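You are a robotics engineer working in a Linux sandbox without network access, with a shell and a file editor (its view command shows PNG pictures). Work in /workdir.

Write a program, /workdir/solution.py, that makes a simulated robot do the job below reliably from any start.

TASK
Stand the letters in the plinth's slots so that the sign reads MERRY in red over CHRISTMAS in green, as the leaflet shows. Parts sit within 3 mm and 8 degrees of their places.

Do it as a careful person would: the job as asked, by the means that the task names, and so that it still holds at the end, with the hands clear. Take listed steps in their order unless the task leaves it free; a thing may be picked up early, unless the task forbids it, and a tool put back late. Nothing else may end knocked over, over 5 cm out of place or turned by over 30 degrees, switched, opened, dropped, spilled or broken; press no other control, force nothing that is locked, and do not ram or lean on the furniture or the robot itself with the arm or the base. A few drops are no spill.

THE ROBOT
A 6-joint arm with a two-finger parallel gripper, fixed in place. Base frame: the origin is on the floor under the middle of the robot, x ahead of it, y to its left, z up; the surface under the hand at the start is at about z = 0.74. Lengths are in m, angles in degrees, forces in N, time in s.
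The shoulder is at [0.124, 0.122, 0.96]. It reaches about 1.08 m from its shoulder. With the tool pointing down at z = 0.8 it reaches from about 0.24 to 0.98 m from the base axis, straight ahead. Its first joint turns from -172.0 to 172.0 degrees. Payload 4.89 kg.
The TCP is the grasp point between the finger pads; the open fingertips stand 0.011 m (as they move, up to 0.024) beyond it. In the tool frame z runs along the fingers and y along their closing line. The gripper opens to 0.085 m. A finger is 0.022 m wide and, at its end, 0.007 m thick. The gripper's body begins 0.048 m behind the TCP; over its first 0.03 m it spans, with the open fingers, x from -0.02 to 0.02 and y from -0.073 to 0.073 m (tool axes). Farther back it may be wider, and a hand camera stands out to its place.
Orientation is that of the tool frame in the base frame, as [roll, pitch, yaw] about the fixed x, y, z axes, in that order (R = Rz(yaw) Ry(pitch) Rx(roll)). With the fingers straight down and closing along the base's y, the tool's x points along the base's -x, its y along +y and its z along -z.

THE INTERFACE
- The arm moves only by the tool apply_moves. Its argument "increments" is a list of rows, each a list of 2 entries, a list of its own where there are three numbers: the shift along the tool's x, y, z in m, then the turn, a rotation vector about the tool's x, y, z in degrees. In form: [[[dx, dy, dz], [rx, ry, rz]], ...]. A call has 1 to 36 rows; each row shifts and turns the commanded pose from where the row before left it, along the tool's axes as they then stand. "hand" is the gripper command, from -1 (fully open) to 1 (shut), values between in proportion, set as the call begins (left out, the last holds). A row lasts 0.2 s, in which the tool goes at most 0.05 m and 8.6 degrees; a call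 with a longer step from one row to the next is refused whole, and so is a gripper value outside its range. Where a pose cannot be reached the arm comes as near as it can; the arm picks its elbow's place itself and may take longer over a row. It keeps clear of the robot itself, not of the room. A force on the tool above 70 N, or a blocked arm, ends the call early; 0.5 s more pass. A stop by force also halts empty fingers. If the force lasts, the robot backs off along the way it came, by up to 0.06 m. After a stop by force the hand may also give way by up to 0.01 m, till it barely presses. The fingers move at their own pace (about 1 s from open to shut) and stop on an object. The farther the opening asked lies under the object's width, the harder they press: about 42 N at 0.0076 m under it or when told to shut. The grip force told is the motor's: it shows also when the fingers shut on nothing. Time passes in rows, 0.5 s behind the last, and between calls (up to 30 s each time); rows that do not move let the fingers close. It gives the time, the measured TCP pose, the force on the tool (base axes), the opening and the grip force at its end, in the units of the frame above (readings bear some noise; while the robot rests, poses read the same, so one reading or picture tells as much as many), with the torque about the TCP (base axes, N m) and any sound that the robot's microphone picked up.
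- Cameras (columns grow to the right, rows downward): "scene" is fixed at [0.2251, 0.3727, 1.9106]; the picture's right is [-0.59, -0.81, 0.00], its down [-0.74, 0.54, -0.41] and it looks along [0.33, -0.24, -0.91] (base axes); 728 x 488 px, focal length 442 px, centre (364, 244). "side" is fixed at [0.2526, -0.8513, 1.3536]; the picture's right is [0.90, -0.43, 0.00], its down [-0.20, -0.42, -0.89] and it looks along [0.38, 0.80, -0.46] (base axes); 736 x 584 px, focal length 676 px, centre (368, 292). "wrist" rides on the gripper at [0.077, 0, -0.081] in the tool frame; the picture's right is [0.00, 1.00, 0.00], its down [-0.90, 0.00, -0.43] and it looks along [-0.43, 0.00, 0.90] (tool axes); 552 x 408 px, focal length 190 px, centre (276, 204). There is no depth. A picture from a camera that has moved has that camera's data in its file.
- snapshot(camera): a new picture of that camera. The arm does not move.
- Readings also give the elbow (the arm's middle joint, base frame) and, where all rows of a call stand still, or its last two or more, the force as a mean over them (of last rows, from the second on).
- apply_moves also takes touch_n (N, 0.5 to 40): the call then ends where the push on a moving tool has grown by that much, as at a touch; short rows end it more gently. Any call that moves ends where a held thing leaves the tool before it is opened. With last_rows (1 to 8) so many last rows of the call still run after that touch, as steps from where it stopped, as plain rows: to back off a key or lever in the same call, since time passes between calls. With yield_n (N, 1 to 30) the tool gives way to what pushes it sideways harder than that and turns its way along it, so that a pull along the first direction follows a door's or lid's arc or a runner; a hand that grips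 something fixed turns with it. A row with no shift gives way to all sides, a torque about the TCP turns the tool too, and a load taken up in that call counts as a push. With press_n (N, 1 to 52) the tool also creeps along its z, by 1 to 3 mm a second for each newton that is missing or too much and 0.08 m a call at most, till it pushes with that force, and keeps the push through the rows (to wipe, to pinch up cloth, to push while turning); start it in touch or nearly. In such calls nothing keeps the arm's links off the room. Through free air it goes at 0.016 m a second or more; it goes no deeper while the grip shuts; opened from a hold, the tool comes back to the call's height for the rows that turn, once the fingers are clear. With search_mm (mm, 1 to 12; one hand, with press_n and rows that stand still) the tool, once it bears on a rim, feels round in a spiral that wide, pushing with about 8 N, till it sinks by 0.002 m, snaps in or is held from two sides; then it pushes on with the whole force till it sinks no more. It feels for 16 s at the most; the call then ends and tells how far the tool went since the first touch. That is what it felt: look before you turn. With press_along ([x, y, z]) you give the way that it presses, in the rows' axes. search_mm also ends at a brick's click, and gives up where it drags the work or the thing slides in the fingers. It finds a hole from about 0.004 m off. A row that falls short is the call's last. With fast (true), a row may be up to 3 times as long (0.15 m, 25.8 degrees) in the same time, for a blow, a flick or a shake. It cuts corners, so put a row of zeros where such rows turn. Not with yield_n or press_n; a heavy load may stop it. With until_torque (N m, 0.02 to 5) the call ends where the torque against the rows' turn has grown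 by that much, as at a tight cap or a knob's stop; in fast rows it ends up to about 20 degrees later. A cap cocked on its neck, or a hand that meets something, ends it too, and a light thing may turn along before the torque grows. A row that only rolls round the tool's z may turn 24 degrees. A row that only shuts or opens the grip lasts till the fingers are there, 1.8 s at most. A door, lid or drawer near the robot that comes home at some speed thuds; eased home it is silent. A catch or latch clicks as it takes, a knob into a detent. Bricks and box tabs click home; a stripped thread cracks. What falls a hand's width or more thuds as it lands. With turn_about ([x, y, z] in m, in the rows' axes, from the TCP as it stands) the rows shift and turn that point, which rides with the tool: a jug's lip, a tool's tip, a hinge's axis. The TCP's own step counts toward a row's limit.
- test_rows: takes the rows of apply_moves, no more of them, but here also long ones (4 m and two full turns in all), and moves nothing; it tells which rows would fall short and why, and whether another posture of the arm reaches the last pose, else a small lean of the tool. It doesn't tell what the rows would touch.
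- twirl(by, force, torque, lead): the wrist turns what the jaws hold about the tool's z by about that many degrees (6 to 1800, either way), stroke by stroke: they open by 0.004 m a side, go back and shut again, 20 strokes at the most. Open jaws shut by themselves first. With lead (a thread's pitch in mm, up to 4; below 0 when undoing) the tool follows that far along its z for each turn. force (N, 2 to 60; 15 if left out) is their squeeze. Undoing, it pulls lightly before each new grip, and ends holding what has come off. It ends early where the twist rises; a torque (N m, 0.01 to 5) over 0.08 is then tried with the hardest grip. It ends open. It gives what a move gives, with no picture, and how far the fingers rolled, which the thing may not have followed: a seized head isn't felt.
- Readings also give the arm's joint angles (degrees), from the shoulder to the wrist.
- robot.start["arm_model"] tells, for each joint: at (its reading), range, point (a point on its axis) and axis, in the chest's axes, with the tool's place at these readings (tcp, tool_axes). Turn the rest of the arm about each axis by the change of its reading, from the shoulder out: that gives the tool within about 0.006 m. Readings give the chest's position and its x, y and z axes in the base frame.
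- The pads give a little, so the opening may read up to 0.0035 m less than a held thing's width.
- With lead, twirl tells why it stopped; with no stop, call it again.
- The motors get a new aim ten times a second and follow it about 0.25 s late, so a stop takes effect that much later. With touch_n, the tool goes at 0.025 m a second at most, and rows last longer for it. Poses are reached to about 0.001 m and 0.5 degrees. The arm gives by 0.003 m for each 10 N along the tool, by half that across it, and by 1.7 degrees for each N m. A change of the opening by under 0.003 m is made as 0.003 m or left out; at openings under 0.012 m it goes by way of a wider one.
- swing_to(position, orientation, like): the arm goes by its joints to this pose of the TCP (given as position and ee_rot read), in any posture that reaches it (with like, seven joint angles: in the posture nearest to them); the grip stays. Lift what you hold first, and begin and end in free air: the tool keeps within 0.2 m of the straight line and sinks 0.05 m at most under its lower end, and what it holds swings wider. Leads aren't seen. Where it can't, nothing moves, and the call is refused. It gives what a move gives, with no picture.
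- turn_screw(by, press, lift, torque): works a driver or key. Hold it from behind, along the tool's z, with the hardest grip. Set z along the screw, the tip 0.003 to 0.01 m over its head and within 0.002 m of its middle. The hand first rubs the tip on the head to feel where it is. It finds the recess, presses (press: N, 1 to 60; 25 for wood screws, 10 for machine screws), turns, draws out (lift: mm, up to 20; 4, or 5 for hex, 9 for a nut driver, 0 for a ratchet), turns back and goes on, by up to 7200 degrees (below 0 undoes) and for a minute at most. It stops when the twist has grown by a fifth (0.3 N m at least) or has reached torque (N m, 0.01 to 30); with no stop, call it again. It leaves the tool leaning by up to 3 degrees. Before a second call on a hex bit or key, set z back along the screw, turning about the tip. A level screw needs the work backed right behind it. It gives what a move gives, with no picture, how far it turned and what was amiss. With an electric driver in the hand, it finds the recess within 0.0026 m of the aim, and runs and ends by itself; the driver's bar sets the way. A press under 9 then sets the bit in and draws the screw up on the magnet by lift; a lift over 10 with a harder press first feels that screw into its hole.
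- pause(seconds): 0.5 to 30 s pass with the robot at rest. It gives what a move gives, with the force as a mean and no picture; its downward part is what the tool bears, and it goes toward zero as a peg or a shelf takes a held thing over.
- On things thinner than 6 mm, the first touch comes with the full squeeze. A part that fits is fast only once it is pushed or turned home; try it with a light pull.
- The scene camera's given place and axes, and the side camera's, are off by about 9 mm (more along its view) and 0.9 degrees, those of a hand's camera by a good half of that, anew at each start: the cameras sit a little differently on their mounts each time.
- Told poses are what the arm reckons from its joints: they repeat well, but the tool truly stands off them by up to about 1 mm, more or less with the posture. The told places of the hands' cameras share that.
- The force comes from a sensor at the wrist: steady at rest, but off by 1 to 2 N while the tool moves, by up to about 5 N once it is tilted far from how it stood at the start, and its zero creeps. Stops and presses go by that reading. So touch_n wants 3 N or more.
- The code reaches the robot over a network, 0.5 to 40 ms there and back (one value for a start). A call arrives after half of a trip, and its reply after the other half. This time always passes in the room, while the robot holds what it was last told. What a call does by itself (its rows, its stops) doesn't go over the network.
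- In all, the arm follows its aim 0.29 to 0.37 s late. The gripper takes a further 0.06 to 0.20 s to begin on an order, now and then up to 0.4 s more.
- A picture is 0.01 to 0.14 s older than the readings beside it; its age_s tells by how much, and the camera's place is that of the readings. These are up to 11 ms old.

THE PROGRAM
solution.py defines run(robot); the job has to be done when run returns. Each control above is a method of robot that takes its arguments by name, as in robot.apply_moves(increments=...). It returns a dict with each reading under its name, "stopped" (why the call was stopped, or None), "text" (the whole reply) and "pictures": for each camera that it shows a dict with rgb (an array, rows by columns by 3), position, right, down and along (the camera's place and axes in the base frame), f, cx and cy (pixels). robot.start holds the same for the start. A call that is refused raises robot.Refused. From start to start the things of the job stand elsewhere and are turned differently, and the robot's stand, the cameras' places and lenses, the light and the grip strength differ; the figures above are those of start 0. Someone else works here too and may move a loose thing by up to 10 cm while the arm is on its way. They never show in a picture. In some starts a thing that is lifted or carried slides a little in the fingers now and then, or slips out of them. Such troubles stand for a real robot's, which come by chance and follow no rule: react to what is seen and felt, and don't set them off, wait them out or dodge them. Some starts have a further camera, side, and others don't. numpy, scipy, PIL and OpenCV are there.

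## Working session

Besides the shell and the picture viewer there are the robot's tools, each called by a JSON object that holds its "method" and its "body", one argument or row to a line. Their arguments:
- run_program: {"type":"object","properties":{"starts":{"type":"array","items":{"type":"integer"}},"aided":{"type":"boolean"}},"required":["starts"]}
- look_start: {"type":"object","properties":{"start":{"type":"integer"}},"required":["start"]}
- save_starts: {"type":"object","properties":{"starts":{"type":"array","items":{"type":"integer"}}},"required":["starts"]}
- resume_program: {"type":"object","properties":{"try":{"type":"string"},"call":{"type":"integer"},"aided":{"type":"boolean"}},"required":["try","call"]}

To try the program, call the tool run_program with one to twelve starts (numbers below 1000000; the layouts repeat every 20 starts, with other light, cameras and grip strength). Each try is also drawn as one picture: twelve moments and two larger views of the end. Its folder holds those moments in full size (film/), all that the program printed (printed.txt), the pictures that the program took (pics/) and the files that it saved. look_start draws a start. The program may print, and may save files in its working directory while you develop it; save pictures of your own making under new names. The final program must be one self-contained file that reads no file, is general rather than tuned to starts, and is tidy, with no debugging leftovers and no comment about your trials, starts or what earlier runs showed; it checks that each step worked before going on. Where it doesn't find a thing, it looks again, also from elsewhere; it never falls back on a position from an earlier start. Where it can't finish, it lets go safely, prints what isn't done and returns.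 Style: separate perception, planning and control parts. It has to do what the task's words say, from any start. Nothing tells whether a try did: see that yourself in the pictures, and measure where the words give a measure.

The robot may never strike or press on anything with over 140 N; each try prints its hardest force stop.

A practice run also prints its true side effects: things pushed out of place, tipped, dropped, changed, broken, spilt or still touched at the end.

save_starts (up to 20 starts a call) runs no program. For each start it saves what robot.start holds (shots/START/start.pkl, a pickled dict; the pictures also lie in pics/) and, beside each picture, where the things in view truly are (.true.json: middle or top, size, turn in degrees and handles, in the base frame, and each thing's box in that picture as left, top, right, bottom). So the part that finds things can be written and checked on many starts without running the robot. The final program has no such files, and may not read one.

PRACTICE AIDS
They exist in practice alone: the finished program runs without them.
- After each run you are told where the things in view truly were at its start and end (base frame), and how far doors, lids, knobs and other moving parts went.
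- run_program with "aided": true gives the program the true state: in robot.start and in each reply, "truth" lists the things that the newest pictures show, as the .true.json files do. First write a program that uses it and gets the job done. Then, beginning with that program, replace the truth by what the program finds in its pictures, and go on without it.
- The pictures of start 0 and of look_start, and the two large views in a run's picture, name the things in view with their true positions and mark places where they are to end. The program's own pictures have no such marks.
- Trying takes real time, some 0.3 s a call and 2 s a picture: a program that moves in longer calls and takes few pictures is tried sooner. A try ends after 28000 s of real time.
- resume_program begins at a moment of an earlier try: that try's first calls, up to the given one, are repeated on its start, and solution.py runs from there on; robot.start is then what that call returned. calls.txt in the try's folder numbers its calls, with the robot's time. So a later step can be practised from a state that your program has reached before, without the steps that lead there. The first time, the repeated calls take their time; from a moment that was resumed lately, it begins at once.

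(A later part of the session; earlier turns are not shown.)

{"method": "run_program", "body": {
  "starts": [0,1,3,4,5,6,11,12,13,16,18,19]
}}

```text
start 0: the program ran to its end; ended at 83 s after 64 calls; force stops 0; side effects: none; picture: runs/006_start0/film.png
truly, at the start (base frame, m): red letter m middle [0.812, 0.368, 0.776], turned 91.0 degrees; red letter e middle [0.584, -0.234, 0.782], turned -90.0 degrees; red letter r middle [0.457, -0.261, 0.776], turned 95.0 degrees; red letter r middle [0.838, -0.375, 0.776], turned -144.0 degrees; red letter y middle [0.644, -0.306, 0.782], turned -90.0 degrees; green letter c middle [0.495, 0.193, 0.776], turned -157.0 degrees; green letter h middle [0.36, 0.218, 0.776], turned -91.0 degrees; green letter r middle [0.845, -0.214, 0.776], turned 132.0 degrees; green letter i middle [0.527, -0.136, 0.746], turned 53.0 degrees; green letter s middle [0.506, 0.097, 0.776], turned -20.0 degrees; green letter t middle [0.402, 0.377, 0.776], turned 62.0 degrees; green letter m middle [0.676, 0.524, 0.75], turned 176.0 degrees; green letter a middle [0.79, -0.251, 0.776], turned -31.0 degrees; green letter s middle [0.809, 0.44, 0.776], turned -18.0 degrees; stepped sign plinth middle [0.634, 0.06, 0.781], turned -90.0 degrees; red letter o middle [0.704, -0.234, 0.782], turned -90.0 degrees
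truly, at the end (base frame, m): red letter m middle [0.812, 0.368, 0.776], turned 91.0 degrees; red letter e middle [0.584, -0.234, 0.782], turned -90.0 degrees; red letter r middle [0.457, -0.261, 0.776], turned 95.0 degrees; red letter r middle [0.838, -0.375, 0.776], turned -144.0 degrees; red letter y middle [0.644, -0.306, 0.782], turned -90.0 degrees; green letter c middle [0.495, 0.193, 0.776], turned -157.0 degrees; green letter h middle [0.36, 0.218, 0.776], turned -91.0 degrees; green letter r middle [0.845, -0.214, 0.776], turned 132.0 degrees; green letter i middle [0.527, -0.136, 0.746], turned 53.0 degrees; green letter s middle [0.506, 0.097, 0.776], turned -20.0 degrees; green letter t middle [0.402, 0.377, 0.776], turned 62.0 degrees; green letter m middle [0.676, 0.524, 0.75], turned 176.0 degrees; green letter a middle [0.79, -0.251, 0.776], turned -31.0 degrees; green letter s middle [0.809, 0.44, 0.776], turned -18.0 degrees; red letter o middle [0.704, -0.234, 0.782], turned -90.0 degrees; red christmas t-shirt middle [0.625, -0.456, 0.782], its own corners (two of the hem, then the upper outer ends) [[0.618, -0.384, 0.746], [0.636, -0.454, 0.745], [0.525, -0.499, 0.745], [0.705, -0.403, 0.745]], the middle of its top edge [0.61, -0.514, 0.751], 18% lying open
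plinth [0.633 0.061 0.74 ] 0.0 leaflet [0.786 0.047 0.74 ] 0.0 1.8153793811798096
[0.6335 0.0602 0.739 ] -0.09 [ 0.0055  0.0033 -0.0077 -0.0026 -0.0076 -0.0105] [0.783 0.043 0.739] 2.0 [ 2. 68.  2.]

start 1: the program ran to its end; ended at 87 s after 64 calls; force stops 0; side effects: none; picture: runs/006_start1/film.png
truly, at the start (base frame, m): red letter m middle [0.73, 0.318, 0.776], turned 53.0 degrees; red letter e middle [0.584, -0.134, 0.782], turned -90.0 degrees; red letter r middle [0.461, -0.053, 0.776], turned -33.0 degrees; red letter r middle [0.871, -0.262, 0.776], turned -97.0 degrees; red letter y middle [0.585, -0.081, 0.776], turned -174.0 degrees; green letter c middle [0.785, 0.618, 0.776], turned -165.0 degrees; green letter h middle [0.585, 0.631, 0.751], turned -5.0 degrees; green letter r middle [0.819, -0.108, 0.776], turned -92.0 degrees; green letter i middle [0.466, -0.2, 0.776], turned -101.0 degrees; green letter s middle [0.438, 0.512, 0.776], turned -158.0 degrees; green letter t middle [0.793, 0.436, 0.776], turned -142.0 degrees; green letter m middle [0.481, 0.16, 0.776], turned 123.0 degrees; green letter a middle [0.864, -0.116, 0.776], turned -38.0 degrees; green letter s middle [0.464, 0.274, 0.776], turned 107.0 degrees; dark letter holder middle [0.614, -0.17, 0.75], turned -90.0 degrees; red christmas t-shirt middle [0.625, -0.356, 0.782], its own corners (two of the hem, then the upper outer ends) [[0.618, -0.284, 0.746], [0.636, -0.354, 0.745], [0.525, -0.399, 0.745], [0.705, -0.303, 0.745]], the middle of its top edge [0.61, -0.414, 0.751], 18% lying open
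truly, at the end (base frame, m): red letter m middle [0.73, 0.318, 0.776], turned 53.0 degrees; red letter e middle [0.584, -0.134, 0.782], turned -90.0 degrees; red letter r middle [0.461, -0.053, 0.776], turned -33.0 degrees; red letter r middle [0.871, -0.262, 0.776], turned -97.0 degrees; red letter y middle [0.585, -0.081, 0.776], turned -174.0 degrees; green letter c middle [0.785, 0.618, 0.776], turned -165.0 degrees; green letter h middle [0.585, 0.631, 0.751], turned -5.0 degrees; green letter r middle [0.819, -0.108, 0.776], turned -92.0 degrees; green letter i middle [0.466, -0.2, 0.776], turned -101.0 degrees; green letter s middle [0.438, 0.512, 0.776], turned -158.0 degrees; green letter t middle [0.793, 0.436, 0.776], turned -142.0 degrees; green letter m middle [0.481, 0.16, 0.776], turned 123.0 degrees; green letter a middle [0.864, -0.116, 0.776], turned -38.0 degrees; green letter s middle [0.464, 0.274, 0.776], turned 107.0 degrees; dark letter holder middle [0.614, -0.17, 0.75], turned -90.0 degrees; red christmas t-shirt middle [0.625, -0.356, 0.782], its own corners (two of the hem, then the upper outer ends) [[0.618, -0.284, 0.746], [0.636, -0.354, 0.745], [0.525, -0.399, 0.745], [0.705, -0.303, 0.745]], the middle of its top edge [0.61, -0.414, 0.751], 18% lying open
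plinth [0.636 0.157 0.74 ] 0.0 leaflet [0.729 0.164 0.74 ] -2.0 2.332042932510376
[0.635  0.1594 0.7402] -0.02 [ 0.0032 -0.001   0.0075 -0.0018  0.0004 -0.0027] [0.785 0.151 0.74 ] 2.0 [ 3. 69.  2.]

start 3: the program ran to its end; ended at 89 s after 63 calls; force stops 0; side effects: none; picture: runs/006_start3/film.png
truly, at the start (base frame, m): red letter m middle [0.946, 0.418, 0.776], turned 145.0 degrees; red letter e middle [0.895, -0.135, 0.776], turned -175.0 degrees; red letter r middle [0.626, 0.088, 0.776], turned -66.0 degrees; red letter r middle [0.874, -0.18, 0.776], turned 121.0 degrees; red letter y middle [0.54, -0.221, 0.776], turned 110.0 degrees; green letter c middle [0.573, 0.253, 0.776], turned 165.0 degrees; green letter h middle [0.546, 0.339, 0.776], turned -12.0 degrees; green letter r middle [0.804, -0.206, 0.782], turned -90.0 degrees; green letter i middle [0.532, -0.171, 0.776], turned 4.0 degrees; green letter s middle [0.609, 0.153, 0.776], turned 46.0 degrees; green letter t middle [0.61, 0.369, 0.776], turned -76.0 degrees; green letter m middle [0.555, 0.377, 0.776], turned 164.0 degrees; green letter a middle [0.956, -0.183, 0.776], turned -101.0 degrees; green letter s middle [0.668, 0.604, 0.776], turned -147.0 degrees; green letter n middle [0.624, 0.454, 0.782], turned -90.0 degrees; pale letter holder middle [0.714, 0.49, 0.75], turned -90.0 degrees
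truly, at the end (base frame, m): red letter m middle [0.946, 0.418, 0.776], turned 145.0 degrees; red letter e middle [0.895, -0.135, 0.776], turned -175.0 degrees; red letter r middle [0.626, 0.088, 0.776], turned -66.0 degrees; red letter r middle [0.874, -0.18, 0.776], turned 121.0 degrees; red letter y middle [0.54, -0.221, 0.776], turned 110.0 degrees; green letter c middle [0.573, 0.253, 0.776], turned 165.0 degrees; green letter h middle [0.546, 0.339, 0.776], turned -12.0 degrees; green letter r middle [0.804, -0.206, 0.782], turned -90.0 degrees; green letter i middle [0.532, -0.171, 0.776], turned 4.0 degrees; green letter s middle [0.609, 0.153, 0.776], turned 46.0 degrees; green letter t middle [0.61, 0.369, 0.776], turned -76.0 degrees; green letter m middle [0.555, 0.377, 0.776], turned 164.0 degrees; green letter a middle [0.956, -0.183, 0.776], turned -101.0 degrees; green letter s middle [0.668, 0.604, 0.776], turned -147.0 degrees; dark letter holder middle [0.714, -0.17, 0.75], turned -90.0 degrees
plinth [0.744 0.166 0.74 ] 0.0 leaflet [0.864 0.179 0.74 ] -8.0 2.0079026222229004
[0.734  0.16   0.7394] 0.03 [-0.0006 -0.0035 -0.0023  0.0091 -0.0045 -0.0017] [0.866 0.152 0.739] 2.0 [ 3. 69.  2.]

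start 4: the program ran to its end; ended at 87 s after 63 calls; force stops 0; side effects: none; picture: runs/006_start4/film.png
truly, at the start (base frame, m): red letter m middle [0.809, 0.511, 0.776], turned 79.0 degrees; red letter e middle [0.807, -0.064, 0.776], turned -85.0 degrees; red letter r middle [0.474, 0.077, 0.776], turned 78.0 degrees; red letter r middle [0.5, -0.179, 0.759], turned -77.0 degrees; red letter y middle [0.848, -0.029, 0.776], turned -97.0 degrees; green letter c middle [0.399, 0.52, 0.776], turned 34.0 degrees; green letter h middle [0.537, 0.731, 0.776], turned -92.0 degrees; green letter r middle [0.71, -0.136, 0.782], turned -78.0 degrees; green letter i middle [0.729, 0.094, 0.776], turned 76.0 degrees; green letter s middle [0.854, 0.537, 0.776], turned -140.0 degrees; green letter t middle [0.512, 0.257, 0.776], turned 169.0 degrees; green letter m middle [0.522, 0.387, 0.776], turned 101.0 degrees; green letter a middle [0.861, -0.08, 0.776], turned 26.0 degrees; green letter s middle [0.382, 0.425, 0.776], turned 139.0 degrees; stepped sign plinth middle [0.634, 0.21, 0.781], turned -90.0 degrees; red letter o middle [0.695, -0.066, 0.782], turned -78.0 degrees
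truly, at the end (base frame, m): red letter m middle [0.809, 0.511, 0.776], turned 79.0 degrees; red letter e middle [0.807, -0.064, 0.776], turned -85.0 degrees; red letter r middle [0.474, 0.077, 0.776], turned 78.0 degrees; red letter r middle [0.5, -0.179, 0.759], turned -77.0 degrees; red letter y middle [0.848, -0.029, 0.776], turned -97.0 degrees; green letter c middle [0.399, 0.52, 0.776], turned 34.0 degrees; green letter h middle [0.537, 0.731, 0.776], turned -92.0 degrees; green letter r middle [0.71, -0.136, 0.782], turned -78.0 degrees; green letter i middle [0.729, 0.094, 0.776], turned 76.0 degrees; green letter s middle [0.854, 0.537, 0.776], turned -140.0 degrees; green letter t middle [0.512, 0.257, 0.776], turned 169.0 degrees; green letter m middle [0.522, 0.387, 0.776], turned 101.0 degrees; green letter a middle [0.861, -0.08, 0.776], turned 26.0 degrees; green letter s middle [0.382, 0.425, 0.776], turned 139.0 degrees; leaflet middle [0.886, 0.227, 0.873], turned -89.0 degrees; stepped sign plinth middle [0.634, 0.21, 0.781], turned -90.0 degrees
plinth [0.639 0.217 0.74 ] 0.0 leaflet [0.735 0.206 0.74 ] -4.0 1.449202299118042
[0.6352 0.2097 0.7393] -0.03 [ 0.0014 -0.0027 -0.0035 -0.0024 -0.0089 -0.0144] [0.791 0.226 0.739] 0.0 [ 2. 71.  2.]

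start 5: the program ran to its end; ended at 87 s after 63 calls; force stops 0; side effects: none; picture: runs/006_start5/film.png
truly, at the start (base frame, m): red letter m middle [0.518, 0.692, 0.776], turned -23.0 degrees; red letter e middle [0.48, -0.11, 0.776], turned 15.0 degrees; red letter r middle [0.53, 0.162, 0.776], turned -108.0 degrees; red letter r middle [0.952, -0.07, 0.776], turned 160.0 degrees; red letter y middle [0.853, -0.038, 0.776], turned 38.0 degrees; green letter c middle [0.823, 0.751, 0.776], turned 41.0 degrees; green letter h middle [0.489, 0.418, 0.776], turned -143.0 degrees; green letter r middle [0.78, 0.079, 0.776], turned 52.0 degrees; green letter i middle [0.577, -0.108, 0.782], turned -88.0 degrees; green letter s middle [0.547, 0.383, 0.776], turned -120.0 degrees; green letter t middle [0.487, 0.286, 0.776], turned 78.0 degrees; green letter m middle [0.78, 0.433, 0.776], turned -120.0 degrees; green letter a middle [0.896, -0.142, 0.776], turned -80.0 degrees; green letter s middle [0.882, 0.524, 0.776], turned 37.0 degrees; red letter o middle [0.755, -0.029, 0.782], turned -88.0 degrees; dark letter holder middle [0.666, -0.068, 0.75], turned -88.0 degrees
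truly, at the end (base frame, m): red letter m middle [0.518, 0.692, 0.776], turned -23.0 degrees; red letter e middle [0.48, -0.11, 0.776], turned 15.0 degrees; red letter r middle [0.53, 0.162, 0.776], turned -108.0 degrees; red letter r middle [0.952, -0.07, 0.776], turned 160.0 degrees; red letter y middle [0.853, -0.038, 0.776], turned 38.0 degrees; green letter c middle [0.823, 0.751, 0.776], turned 41.0 degrees; green letter h middle [0.489, 0.418, 0.776], turned -143.0 degrees; green letter r middle [0.78, 0.079, 0.776], turned 52.0 degrees; green letter i middle [0.577, -0.108, 0.782], turned -88.0 degrees; green letter s middle [0.547, 0.383, 0.776], turned -120.0 degrees; green letter t middle [0.487, 0.286, 0.776], turned 78.0 degrees; green letter m middle [0.78, 0.433, 0.776], turned -120.0 degrees; green letter a middle [0.896, -0.142, 0.776], turned -80.0 degrees; green letter s middle [0.882, 0.524, 0.776], turned 37.0 degrees; red christmas t-shirt middle [0.675, -0.256, 0.782], its own corners (two of the hem, then the upper outer ends) [[0.668, -0.184, 0.746], [0.686, -0.254, 0.745], [0.575, -0.299, 0.745], [0.755, -0.203, 0.745]], the middle of its top edge [0.66, -0.314, 0.751], 18% lying open; washing tray middle [0.664, -0.252, 0.751], turned -180.0 degrees
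plinth [0.69  0.262 0.74 ] 1.481481481481481 leaflet [0.768 0.236 0.74 ] -2.0 1.488478660583496
[0.6844 0.2593 0.7397] 0.03 [ 0.0021 -0.005   0.0054  0.009  -0.0059  0.0122] [0.825 0.26  0.74 ] 0.0 [ 2. 75.  2.]

start 6: the program ran to its end; ended at 86 s after 64 calls; force stops 0; side effects: none; picture: runs/006_start6/film.png
truly, at the start (base frame, m): red letter m middle [0.835, 0.422, 0.776], turned -78.0 degrees; red letter e middle [0.496, 0.116, 0.776], turned 140.0 degrees; red letter r middle [0.532, 0.035, 0.776], turned 53.0 degrees; red letter r middle [0.569, -0.245, 0.782], turned -95.0 degrees; red letter y middle [0.879, -0.203, 0.776], turned 12.0 degrees; green letter c middle [0.465, 0.218, 0.776], turned 88.0 degrees; green letter h middle [0.869, 0.509, 0.776], turned -89.0 degrees; green letter r middle [0.777, -0.287, 0.759], turned -8.0 degrees; green letter i middle [0.421, -0.301, 0.776], turned -131.0 degrees; green letter s middle [0.746, 0.004, 0.776], turned -58.0 degrees; green letter t middle [0.523, 0.277, 0.776], turned -4.0 degrees; green letter m middle [0.345, 0.295, 0.776], turned -15.0 degrees; green letter a middle [0.85, -0.154, 0.776], turned 169.0 degrees; green letter s middle [0.773, 0.466, 0.776], turned -173.0 degrees; red letter o middle [0.695, -0.185, 0.782], turned -95.0 degrees; dark letter holder middle [0.603, -0.212, 0.75], turned -95.0 degrees
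truly, at the end (base frame, m): red letter m middle [0.835, 0.422, 0.776], turned -78.0 degrees; red letter e middle [0.496, 0.116, 0.776], turned 140.0 degrees; red letter r middle [0.532, 0.035, 0.776], turned 53.0 degrees; red letter r middle [0.569, -0.245, 0.782], turned -95.0 degrees; red letter y middle [0.879, -0.203, 0.776], turned 12.0 degrees; green letter c middle [0.465, 0.218, 0.776], turned 88.0 degrees; green letter h middle [0.869, 0.509, 0.776], turned -89.0 degrees; green letter r middle [0.777, -0.287, 0.759], turned -8.0 degrees; green letter i middle [0.421, -0.301, 0.776], turned -131.0 degrees; green letter s middle [0.746, 0.004, 0.776], turned -58.0 degrees; green letter t middle [0.523, 0.277, 0.776], turned -4.0 degrees; green letter m middle [0.345, 0.295, 0.776], turned -15.0 degrees; green letter a middle [0.85, -0.154, 0.776], turned 169.0 degrees; green letter s middle [0.773, 0.466, 0.776], turned -173.0 degrees; leaflet middle [0.88, 0.12, 0.873], turned -89.0 degrees; pale letter holder middle [0.614, 0.44, 0.75], turned -90.0 degrees
plinth [0.642 0.106 0.74 ] 0.0 leaflet [0.789 0.125 0.74 ] 0.0 1.887070655822754
[0.6335 0.1111 0.7399] 0.05 [ 0.0017 -0.0046 -0.0038  0.0029  0.0003  0.0027] [0.78  0.121 0.74 ] 0.0 [ 3. 67.  2.]

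start 11: the program ran to its end; ended at 100 s after 66 calls; force stops 0; side effects: none; picture: runs/006_start11/film.png
truly, at the start (base frame, m): red letter m middle [0.85, 0.36, 0.776], turned 38.0 degrees; red letter e middle [0.858, -0.294, 0.776], turned 94.0 degrees; red letter r middle [0.502, -0.223, 0.776], turned -166.0 degrees; red letter r middle [0.584, -0.406, 0.782], turned -90.0 degrees; red letter y middle [0.805, -0.449, 0.776], turned 96.0 degrees; green letter c middle [0.345, 0.19, 0.776], turned 120.0 degrees; green letter h middle [0.796, 0.233, 0.776], turned -66.0 degrees; green letter r middle [0.426, -0.39, 0.758], turned 3.0 degrees; green letter i middle [0.524, -0.406, 0.782], turned -90.0 degrees; green letter s middle [0.519, 0.034, 0.776], turned -163.0 degrees; green letter t middle [0.471, 0.271, 0.776], turned 21.0 degrees; green letter m middle [0.87, 0.276, 0.776], turned -123.0 degrees; green letter a middle [0.826, -0.352, 0.776], turned -138.0 degrees; green letter s middle [0.444, -0.004, 0.776], turned -16.0 degrees; green letter n middle [0.524, 0.254, 0.782], turned -90.0 degrees; pale letter holder middle [0.614, 0.29, 0.75], turned -90.0 degrees
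truly, at the end (base frame, m): red letter m middle [0.85, 0.36, 0.776], turned 38.0 degrees; red letter e middle [0.858, -0.294, 0.776], turned 94.0 degrees; red letter r middle [0.502, -0.223, 0.776], turned -166.0 degrees; red letter r middle [0.584, -0.406, 0.782], turned -90.0 degrees; red letter y middle [0.805, -0.449, 0.776], turned 96.0 degrees; green letter c middle [0.345, 0.19, 0.776], turned 120.0 degrees; green letter h middle [0.796, 0.233, 0.776], turned -66.0 degrees; green letter r middle [0.426, -0.39, 0.758], turned 3.0 degrees; green letter i middle [0.524, -0.406, 0.782], turned -90.0 degrees; green letter s middle [0.519, 0.034, 0.776], turned -163.0 degrees; green letter t middle [0.471, 0.271, 0.776], turned 21.0 degrees; green letter m middle [0.87, 0.276, 0.776], turned -123.0 degrees; green letter a middle [0.826, -0.352, 0.776], turned -138.0 degrees; green letter s middle [0.444, -0.004, 0.776], turned -16.0 degrees; leaflet middle [0.879, -0.022, 0.873], turned -88.0 degrees; stepped sign plinth middle [0.634, -0.04, 0.781], turned -90.0 degrees
plinth [ 0.636 -0.041  0.74 ] -1.481481481481481 leaflet [ 0.915 -0.136  0.74 ] 4.0 2.169644594192505
[ 0.6325 -0.0397  0.7407] -0.01 [-0.0025 -0.0031  0.0072  0.0097  0.0083 -0.0131] [ 0.78  -0.024  0.741] 2.0 [ 3. 78.  3.]

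start 12: the program ran to its end; ended at 82 s after 64 calls; force stops 0; side effects: none; picture: runs/006_start12/film.png
truly, at the start (base frame, m): red letter m middle [0.788, 0.075, 0.776], turned 38.0 degrees; red letter e middle [0.892, -0.266, 0.776], turned 68.0 degrees; red letter r middle [0.539, -0.218, 0.776], turned -166.0 degrees; red letter r middle [0.455, -0.367, 0.776], turned -172.0 degrees; red letter y middle [0.795, -0.09, 0.776], turned 173.0 degrees; green letter c middle [0.457, 0.19, 0.776], turned 133.0 degrees; green letter h middle [0.875, 0.25, 0.776], turned -164.0 degrees; green letter r middle [0.794, -0.147, 0.776], turned 60.0 degrees; green letter i middle [0.726, -0.228, 0.746], turned -90.0 degrees; green letter s middle [0.542, 0.082, 0.776], turned 86.0 degrees; green letter t middle [0.929, 0.312, 0.776], turned 144.0 degrees; green letter m middle [0.49, 0.32, 0.776], turned -46.0 degrees; green letter a middle [0.856, -0.346, 0.776], turned 93.0 degrees; green letter s middle [0.521, 0.238, 0.776], turned -21.0 degrees; dark letter holder middle [0.664, -0.32, 0.75], turned -90.0 degrees
truly, at the end (base frame, m): red letter m middle [0.788, 0.075, 0.776], turned 38.0 degrees; red letter e middle [0.892, -0.266, 0.776], turned 68.0 degrees; red letter r middle [0.539, -0.218, 0.776], turned -166.0 degrees; red letter r middle [0.455, -0.367, 0.776], turned -172.0 degrees; red letter y middle [0.795, -0.09, 0.776], turned 173.0 degrees; green letter c middle [0.457, 0.19, 0.776], turned 133.0 degrees; green letter h middle [0.875, 0.25, 0.776], turned -164.0 degrees; green letter r middle [0.794, -0.147, 0.776], turned 60.0 degrees; green letter i middle [0.726, -0.228, 0.746], turned -90.0 degrees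; green letter s middle [0.542, 0.082, 0.776], turned 86.0 degrees; green letter t middle [0.929, 0.312, 0.776], turned 144.0 degrees; green letter m middle [0.49, 0.32, 0.776], turned -46.0 degrees; green letter a middle [0.856, -0.346, 0.776], turned 93.0 degrees; green letter s middle [0.521, 0.238, 0.776], turned -21.0 degrees; red christmas t-shirt middle [0.675, -0.506, 0.782], its own corners (two of the hem, then the upper outer ends) [[0.668, -0.434, 0.746], [0.686, -0.504, 0.745], [0.575, -0.549, 0.745], [0.755, -0.453, 0.745]], the middle of its top edge [0.66, -0.564, 0.751], 18% lying open; washing tray middle [0.664, -0.502, 0.751], turned -180.0 degrees
plinth [0.69  0.013 0.74 ] 0.0 leaflet [0.765 0.032 0.74 ] 0.0 2.426140069961548
[0.6846 0.0102 0.7395] 0.0 [-0.0008 -0.0028  0.0007  0.0013 -0.0038  0.0015] [ 0.832 -0.013  0.739] 0.0 [ 3. 70.  2.]

start 13: the program ran to its end; ended at 92 s after 63 calls; force stops 0; side effects: none; picture: runs/006_start13/film.png
truly, at the start (base frame, m): red letter m middle [0.588, 0.293, 0.776], turned -118.0 degrees; red letter e middle [0.872, -0.091, 0.758], turned 43.0 degrees; red letter r middle [0.58, -0.04, 0.776], turned -95.0 degrees; red letter r middle [0.534, -0.267, 0.776], turned -93.0 degrees; red letter y middle [0.872, -0.194, 0.776], turned -49.0 degrees; green letter c middle [0.894, 0.521, 0.776], turned 90.0 degrees; green letter h middle [0.559, 0.58, 0.776], turned 108.0 degrees; green letter r middle [0.719, -0.076, 0.776], turned -176.0 degrees; green letter i middle [0.889, -0.113, 0.776], turned 12.0 degrees; green letter s middle [0.833, 0.338, 0.776], turned 127.0 degrees; green letter t middle [0.617, 0.373, 0.776], turned 55.0 degrees; green letter m middle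 [0.528, 0.316, 0.776], turned -177.0 degrees; green letter a middle [0.851, 0.024, 0.776], turned 92.0 degrees; green letter s middle [0.949, 0.424, 0.776], turned -138.0 degrees; dark letter holder middle [0.714, -0.17, 0.75], turned -90.0 degrees; red christmas t-shirt middle [0.725, -0.356, 0.782], its own corners (two of the hem, then the upper outer ends) [[0.718, -0.284, 0.746], [0.736, -0.354, 0.745], [0.625, -0.399, 0.745], [0.805, -0.303, 0.745]], the middle of its top edge [0.71, -0.414, 0.751], 18% lying open
truly, at the end (base frame, m): red letter m middle [0.588, 0.293, 0.776], turned -118.0 degrees; red letter e middle [0.872, -0.091, 0.758], turned 43.0 degrees; red letter r middle [0.58, -0.04, 0.776], turned -95.0 degrees; red letter r middle [0.534, -0.267, 0.776], turned -93.0 degrees; red letter y middle [0.872, -0.194, 0.776], turned -49.0 degrees; green letter c middle [0.894, 0.521, 0.776], turned 90.0 degrees; green letter h middle [0.559, 0.58, 0.776], turned 108.0 degrees; green letter r middle [0.719, -0.076, 0.776], turned -176.0 degrees; green letter i middle [0.889, -0.113, 0.776], turned 12.0 degrees; green letter s middle [0.833, 0.338, 0.776], turned 127.0 degrees; green letter t middle [0.617, 0.373, 0.776], turned 55.0 degrees; green letter m middle [0.528, 0.316, 0.776], turned -177.0 degrees; green letter a middle [0.851, 0.024, 0.776], turned 92.0 degrees; green letter s middle [0.949, 0.424, 0.776], turned -138.0 degrees; pale letter holder middle [0.714, 0.49, 0.75], turned -90.0 degrees; green letter n middle [0.624, 0.454, 0.782], turned -90.0 degrees
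plinth [0.738 0.16  0.74 ] 0.0 leaflet [0.822 0.137 0.74 ] -4.0 2.1832778453826904
[0.7346 0.1602 0.7406] 0.04 [ 0.0004 -0.0018 -0.0018  0.0061  0.0052  0.005 ] [0.885 0.152 0.741] 2.0 [ 3. 77.  2.]

start 16: the program ran to its end; ended at 93 s after 63 calls; force stops 0; side effects: none; picture: runs/006_start16/film.png
truly, at the start (base frame, m): red letter m middle [0.557, 0.358, 0.776], turned 67.0 degrees; red letter e middle [0.883, -0.208, 0.776], turned 117.0 degrees; red letter r middle [0.534, -0.122, 0.746], turned -111.0 degrees; red letter r middle [0.684, -0.246, 0.782], turned -90.0 degrees; red letter y middle [1.005, -0.274, 0.776], turned 29.0 degrees; green letter c middle [0.615, 0.264, 0.776], turned -89.0 degrees; green letter h middle [0.565, 0.556, 0.776], turned 151.0 degrees; green letter r middle [0.549, -0.241, 0.776], turned 90.0 degrees; green letter i middle [0.978, -0.174, 0.776], turned -65.0 degrees; green letter s middle [0.904, 0.414, 0.776], turned -165.0 degrees; green letter t middle [0.651, 0.577, 0.776], turned 71.0 degrees; green letter m middle [0.582, 0.191, 0.776], turned -121.0 degrees; green letter a middle [0.658, -0.127, 0.776], turned 5.0 degrees; green letter s middle [0.574, 0.3, 0.776], turned -89.0 degrees; green letter n middle [0.624, 0.404, 0.782], turned -90.0 degrees
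truly, at the end (base frame, m): red letter m middle [0.557, 0.358, 0.776], turned 67.0 degrees; red letter e middle [0.883, -0.208, 0.776], turned 117.0 degrees; red letter r middle [0.534, -0.122, 0.746], turned -111.0 degrees; red letter r middle [0.684, -0.246, 0.782], turned -90.0 degrees; red letter y middle [1.005, -0.274, 0.776], turned 29.0 degrees; green letter c middle [0.615, 0.264, 0.776], turned -89.0 degrees; green letter h middle [0.565, 0.556, 0.776], turned 151.0 degrees; green letter r middle [0.549, -0.241, 0.776], turned 90.0 degrees; green letter i middle [0.978, -0.174, 0.776], turned -65.0 degrees; green letter s middle [0.904, 0.414, 0.776], turned -165.0 degrees; green letter t middle [0.651, 0.577, 0.776], turned 71.0 degrees; green letter m middle [0.582, 0.191, 0.776], turned -121.0 degrees; green letter a middle [0.658, -0.127, 0.776], turned 5.0 degrees; green letter s middle [0.574, 0.3, 0.776], turned -89.0 degrees; dark letter holder middle [0.714, -0.21, 0.75], turned -90.0 degrees
plinth [0.741 0.103 0.74 ] 0.0 leaflet [0.855 0.065 0.74 ] -15.999999999999996 2.755361557006836
[0.7343 0.1109 0.7402] 0.06 [ 0.001  -0.0054  0.0102 -0.0021  0.0087 -0.0008] [0.875 0.145 0.74 ] -2.0 [ 3. 72.  3.]

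start 18: the program ran to its end; ended at 89 s after 63 calls; force stops 0; side effects: none; picture: runs/006_start18/film.png
truly, at the start (base frame, m): red letter m middle [0.536, 0.312, 0.776], turned -154.0 degrees; red letter e middle [0.619, 0.265, 0.776], turned -90.0 degrees; red letter r middle [0.596, 0.067, 0.776], turned -59.0 degrees; red letter r middle [0.511, -0.205, 0.776], turned -164.0 degrees; red letter y middle [0.744, -0.156, 0.782], turned -90.0 degrees; green letter c middle [0.423, 0.505, 0.776], turned -33.0 degrees; green letter h middle [0.949, 0.517, 0.776], turned 137.0 degrees; green letter r middle [0.92, -0.182, 0.776], turned 87.0 degrees; green letter i middle [0.897, -0.1, 0.776], turned 79.0 degrees; green letter s middle [0.591, 0.325, 0.776], turned 97.0 degrees; green letter t middle [0.556, 0.652, 0.776], turned -73.0 degrees; green letter m middle [0.638, 0.635, 0.776], turned 150.0 degrees; green letter a middle [0.881, -0.182, 0.746], turned 29.0 degrees; green letter s middle [0.502, 0.379, 0.776], turned -168.0 degrees; green letter n middle [0.624, 0.504, 0.782], turned -90.0 degrees
truly, at the end (base frame, m): red letter m middle [0.536, 0.312, 0.776], turned -154.0 degrees; red letter e middle [0.619, 0.265, 0.776], turned -90.0 degrees; red letter r middle [0.596, 0.067, 0.776], turned -59.0 degrees; red letter r middle [0.511, -0.205, 0.776], turned -164.0 degrees; red letter y middle [0.744, -0.156, 0.782], turned -90.0 degrees; green letter c middle [0.423, 0.505, 0.776], turned -33.0 degrees; green letter h middle [0.949, 0.517, 0.776], turned 137.0 degrees; green letter r middle [0.92, -0.182, 0.776], turned 87.0 degrees; green letter i middle [0.897, -0.1, 0.776], turned 79.0 degrees; green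 letter s middle [0.591, 0.325, 0.776], turned 97.0 degrees; green letter t middle [0.556, 0.652, 0.776], turned -73.0 degrees; green letter m middle [0.638, 0.635, 0.776], turned 150.0 degrees; green letter a middle [0.881, -0.182, 0.746], turned 29.0 degrees; green letter s middle [0.502, 0.379, 0.776], turned -168.0 degrees; dark letter holder middle [0.714, -0.12, 0.75], turned -90.0 degrees
plinth [0.729 0.202 0.74 ] 0.0 leaflet [0.816 0.179 0.74 ] -2.0 2.637671709060669
[0.7347 0.2092 0.7396] -0.04 [ 0.0082  0.0021  0.0094 -0.0064  0.0028  0.0012] [0.879 0.213 0.74 ] 0.0 [ 3. 79.  2.]

start 19: the program ran to its end; ended at 76 s after 63 calls; force stops 0; side effects: none; picture: runs/006_start19/film.png
truly, at the start (base frame, m): red letter m middle [0.776, 0.585, 0.776], turned 56.0 degrees; red letter e middle [0.563, -0.089, 0.758], turned -169.0 degrees; red letter r middle [0.483, -0.06, 0.776], turned 39.0 degrees; red letter r middle [0.51, -0.169, 0.776], turned 94.0 degrees; red letter y middle [0.92, -0.198, 0.776], turned -53.0 degrees; green letter c middle [0.498, 0.502, 0.776], turned 153.0 degrees; green letter h middle [0.465, 0.327, 0.776], turned 157.0 degrees; green letter r middle [0.469, -0.243, 0.776], turned -153.0 degrees; green letter i middle [0.575, -0.208, 0.782], turned -91.0 degrees; green letter s middle [0.512, 0.179, 0.776], turned 176.0 degrees; green letter t middle [0.902, 0.499, 0.776], turned 145.0 degrees; green letter m middle [0.785, 0.281, 0.776], turned 47.0 degrees; green letter a middle [0.859, -0.167, 0.755], turned -28.0 degrees; green letter s middle [0.563, 0.228, 0.776], turned 91.0 degrees; green letter n middle [0.574, 0.454, 0.782], turned -90.0 degrees; stepped sign plinth middle [0.684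, 0.16, 0.781], turned -90.0 degrees
truly, at the end (base frame, m): red letter m middle [0.776, 0.585, 0.776], turned 56.0 degrees; red letter e middle [0.563, -0.089, 0.758], turned -169.0 degrees; red letter r middle [0.483, -0.06, 0.776], turned 39.0 degrees; red letter r middle [0.51, -0.169, 0.776], turned 94.0 degrees; red letter y middle [0.92, -0.198, 0.776], turned -53.0 degrees; green letter c middle [0.498, 0.502, 0.776], turned 153.0 degrees; green letter h middle [0.465, 0.327, 0.776], turned 157.0 degrees; green letter r middle [0.469, -0.243, 0.776], turned -153.0 degrees; green letter i middle [0.575, -0.208, 0.782], turned -91.0 degrees; green letter s middle [0.512, 0.179, 0.776], turned 176.0 degrees; green letter t middle [0.902, 0.499, 0.776], turned 145.0 degrees; green letter m middle [0.785, 0.281, 0.776], turned 47.0 degrees; green letter a middle [0.859, -0.167, 0.755], turned -28.0 degrees; green letter s middle [0.563, 0.228, 0.776], turned 91.0 degrees; red letter o middle [0.756, -0.138, 0.782], turned -91.0 degrees; red christmas t-shirt middle [0.675, -0.356, 0.782], its own corners (two of the hem, then the upper outer ends) [[0.668, -0.284, 0.746], [0.686, -0.354, 0.745], [0.574, -0.399, 0.745], [0.755, -0.304, 0.745]], the middle of its top edge [0.66, -0.415, 0.751], 18% lying open
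plinth [0.684 0.163 0.74 ] 0.0 leaflet [0.759 0.188 0.74 ] -2.0 1.9002954959869385
[0.6837 0.1591 0.7393] -0.0 [-0.0031 -0.0008 -0.0019  0.0008  0.0034  0.0031] [0.837 0.163 0.739] 0.0 [ 3. 66.  3.]
```

```bash
cd /workdir; for d in runs/0*; do [ -f $d/log.pkl ] && echo $d $(tail -n 3 $d/printed.txt | cut -c1-200); done | tail -12
```

```text
runs/006_start0 plinth [0.633 0.061 0.74 ] 0.0 leaflet [0.786 0.047 0.74 ] 0.0 1.8153793811798096 [0.6335 0.0602 0.739 ] -0.09 [ 0.0055 0.0033 -0.0077 -0.0026 -0.0076 -0.0105] [0.783 0.043 0.739] 2.0 [ 2. 68. 2.]
runs/006_start1 plinth [0.636 0.157 0.74 ] 0.0 leaflet [0.729 0.164 0.74 ] -2.0 2.332042932510376 [0.635 0.1594 0.7402] -0.02 [ 0.0032 -0.001 0.0075 -0.0018 0.0004 -0.0027] [0.785 0.151 0.74 ] 2.0 [ 3. 69. 2.]
runs/006_start11 plinth [ 0.636 -0.041 0.74 ] -1.481481481481481 leaflet [ 0.915 -0.136 0.74 ] 4.0 2.169644594192505 [ 0.6325 -0.0397 0.7407] -0.01 [-0.0025 -0.0031 0.0072 0.0097 0.0083 -0.0131] [ 0.78 -0.024 0.741] 2.0 [ 3. 78. 3.]
runs/006_start12 plinth [0.69 0.013 0.74 ] 0.0 leaflet [0.765 0.032 0.74 ] 0.0 2.426140069961548 [0.6846 0.0102 0.7395] 0.0 [-0.0008 -0.0028 0.0007 0.0013 -0.0038 0.0015] [ 0.832 -0.013 0.739] 0.0 [ 3. 70. 2.]
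runs/006_start13 plinth [0.738 0.16 0.74 ] 0.0 leaflet [0.822 0.137 0.74 ] -4.0 2.1832778453826904 [0.7346 0.1602 0.7406] 0.04 [ 0.0004 -0.0018 -0.0018 0.0061 0.0052 0.005 ] [0.885 0.152 0.741] 2.0 [ 3. 77. 2.]
runs/006_start16 plinth [0.741 0.103 0.74 ] 0.0 leaflet [0.855 0.065 0.74 ] -15.999999999999996 2.755361557006836 [0.7343 0.1109 0.7402] 0.06 [ 0.001 -0.0054 0.0102 -0.0021 0.0087 -0.0008] [0.875 0.145 0.74 ] -2.0 [ 3. 72. 3.]
runs/006_start18 plinth [0.729 0.202 0.74 ] 0.0 leaflet [0.816 0.179 0.74 ] -2.0 2.637671709060669 [0.7347 0.2092 0.7396] -0.04 [ 0.0082 0.0021 0.0094 -0.0064 0.0028 0.0012] [0.879 0.213 0.74 ] 0.0 [ 3. 79. 2.]
runs/006_start19 plinth [0.684 0.163 0.74 ] 0.0 leaflet [0.759 0.188 0.74 ] -2.0 1.9002954959869385 [0.6837 0.1591 0.7393] -0.0 [-0.0031 -0.0008 -0.0019 0.0008 0.0034 0.0031] [0.837 0.163 0.739] 0.0 [ 3. 66. 3.]
runs/006_start3 plinth [0.744 0.166 0.74 ] 0.0 leaflet [0.864 0.179 0.74 ] -8.0 2.0079026222229004 [0.734 0.16 0.7394] 0.03 [-0.0006 -0.0035 -0.0023 0.0091 -0.0045 -0.0017] [0.866 0.152 0.739] 2.0 [ 3. 69. 2.]
runs/006_start4 plinth [0.639 0.217 0.74 ] 0.0 leaflet [0.735 0.206 0.74 ] -4.0 1.449202299118042 [0.6352 0.2097 0.7393] -0.03 [ 0.0014 -0.0027 -0.0035 -0.0024 -0.0089 -0.0144] [0.791 0.226 0.739] 0.0 [ 2. 71. 2.]
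runs/006_start5 plinth [0.69 0.262 0.74 ] 1.481481481481481 leaflet [0.768 0.236 0.74 ] -2.0 1.488478660583496 [0.6844 0.2593 0.7397] 0.03 [ 0.0021 -0.005 0.0054 0.009 -0.0059 0.0122] [0.825 0.26 0.74 ] 0.0 [ 2. 75. 2.]
runs/006_start6 plinth [0.642 0.106 0.74 ] 0.0 leaflet [0.789 0.125 0.74 ] 0.0 1.887070655822754 [0.6335 0.1111 0.7399] 0.05 [ 0.0017 -0.0046 -0.0038 0.0029 0.0003 0.0027] [0.78 0.121 0.74 ] 0.0 [ 3. 67. 2.]
```

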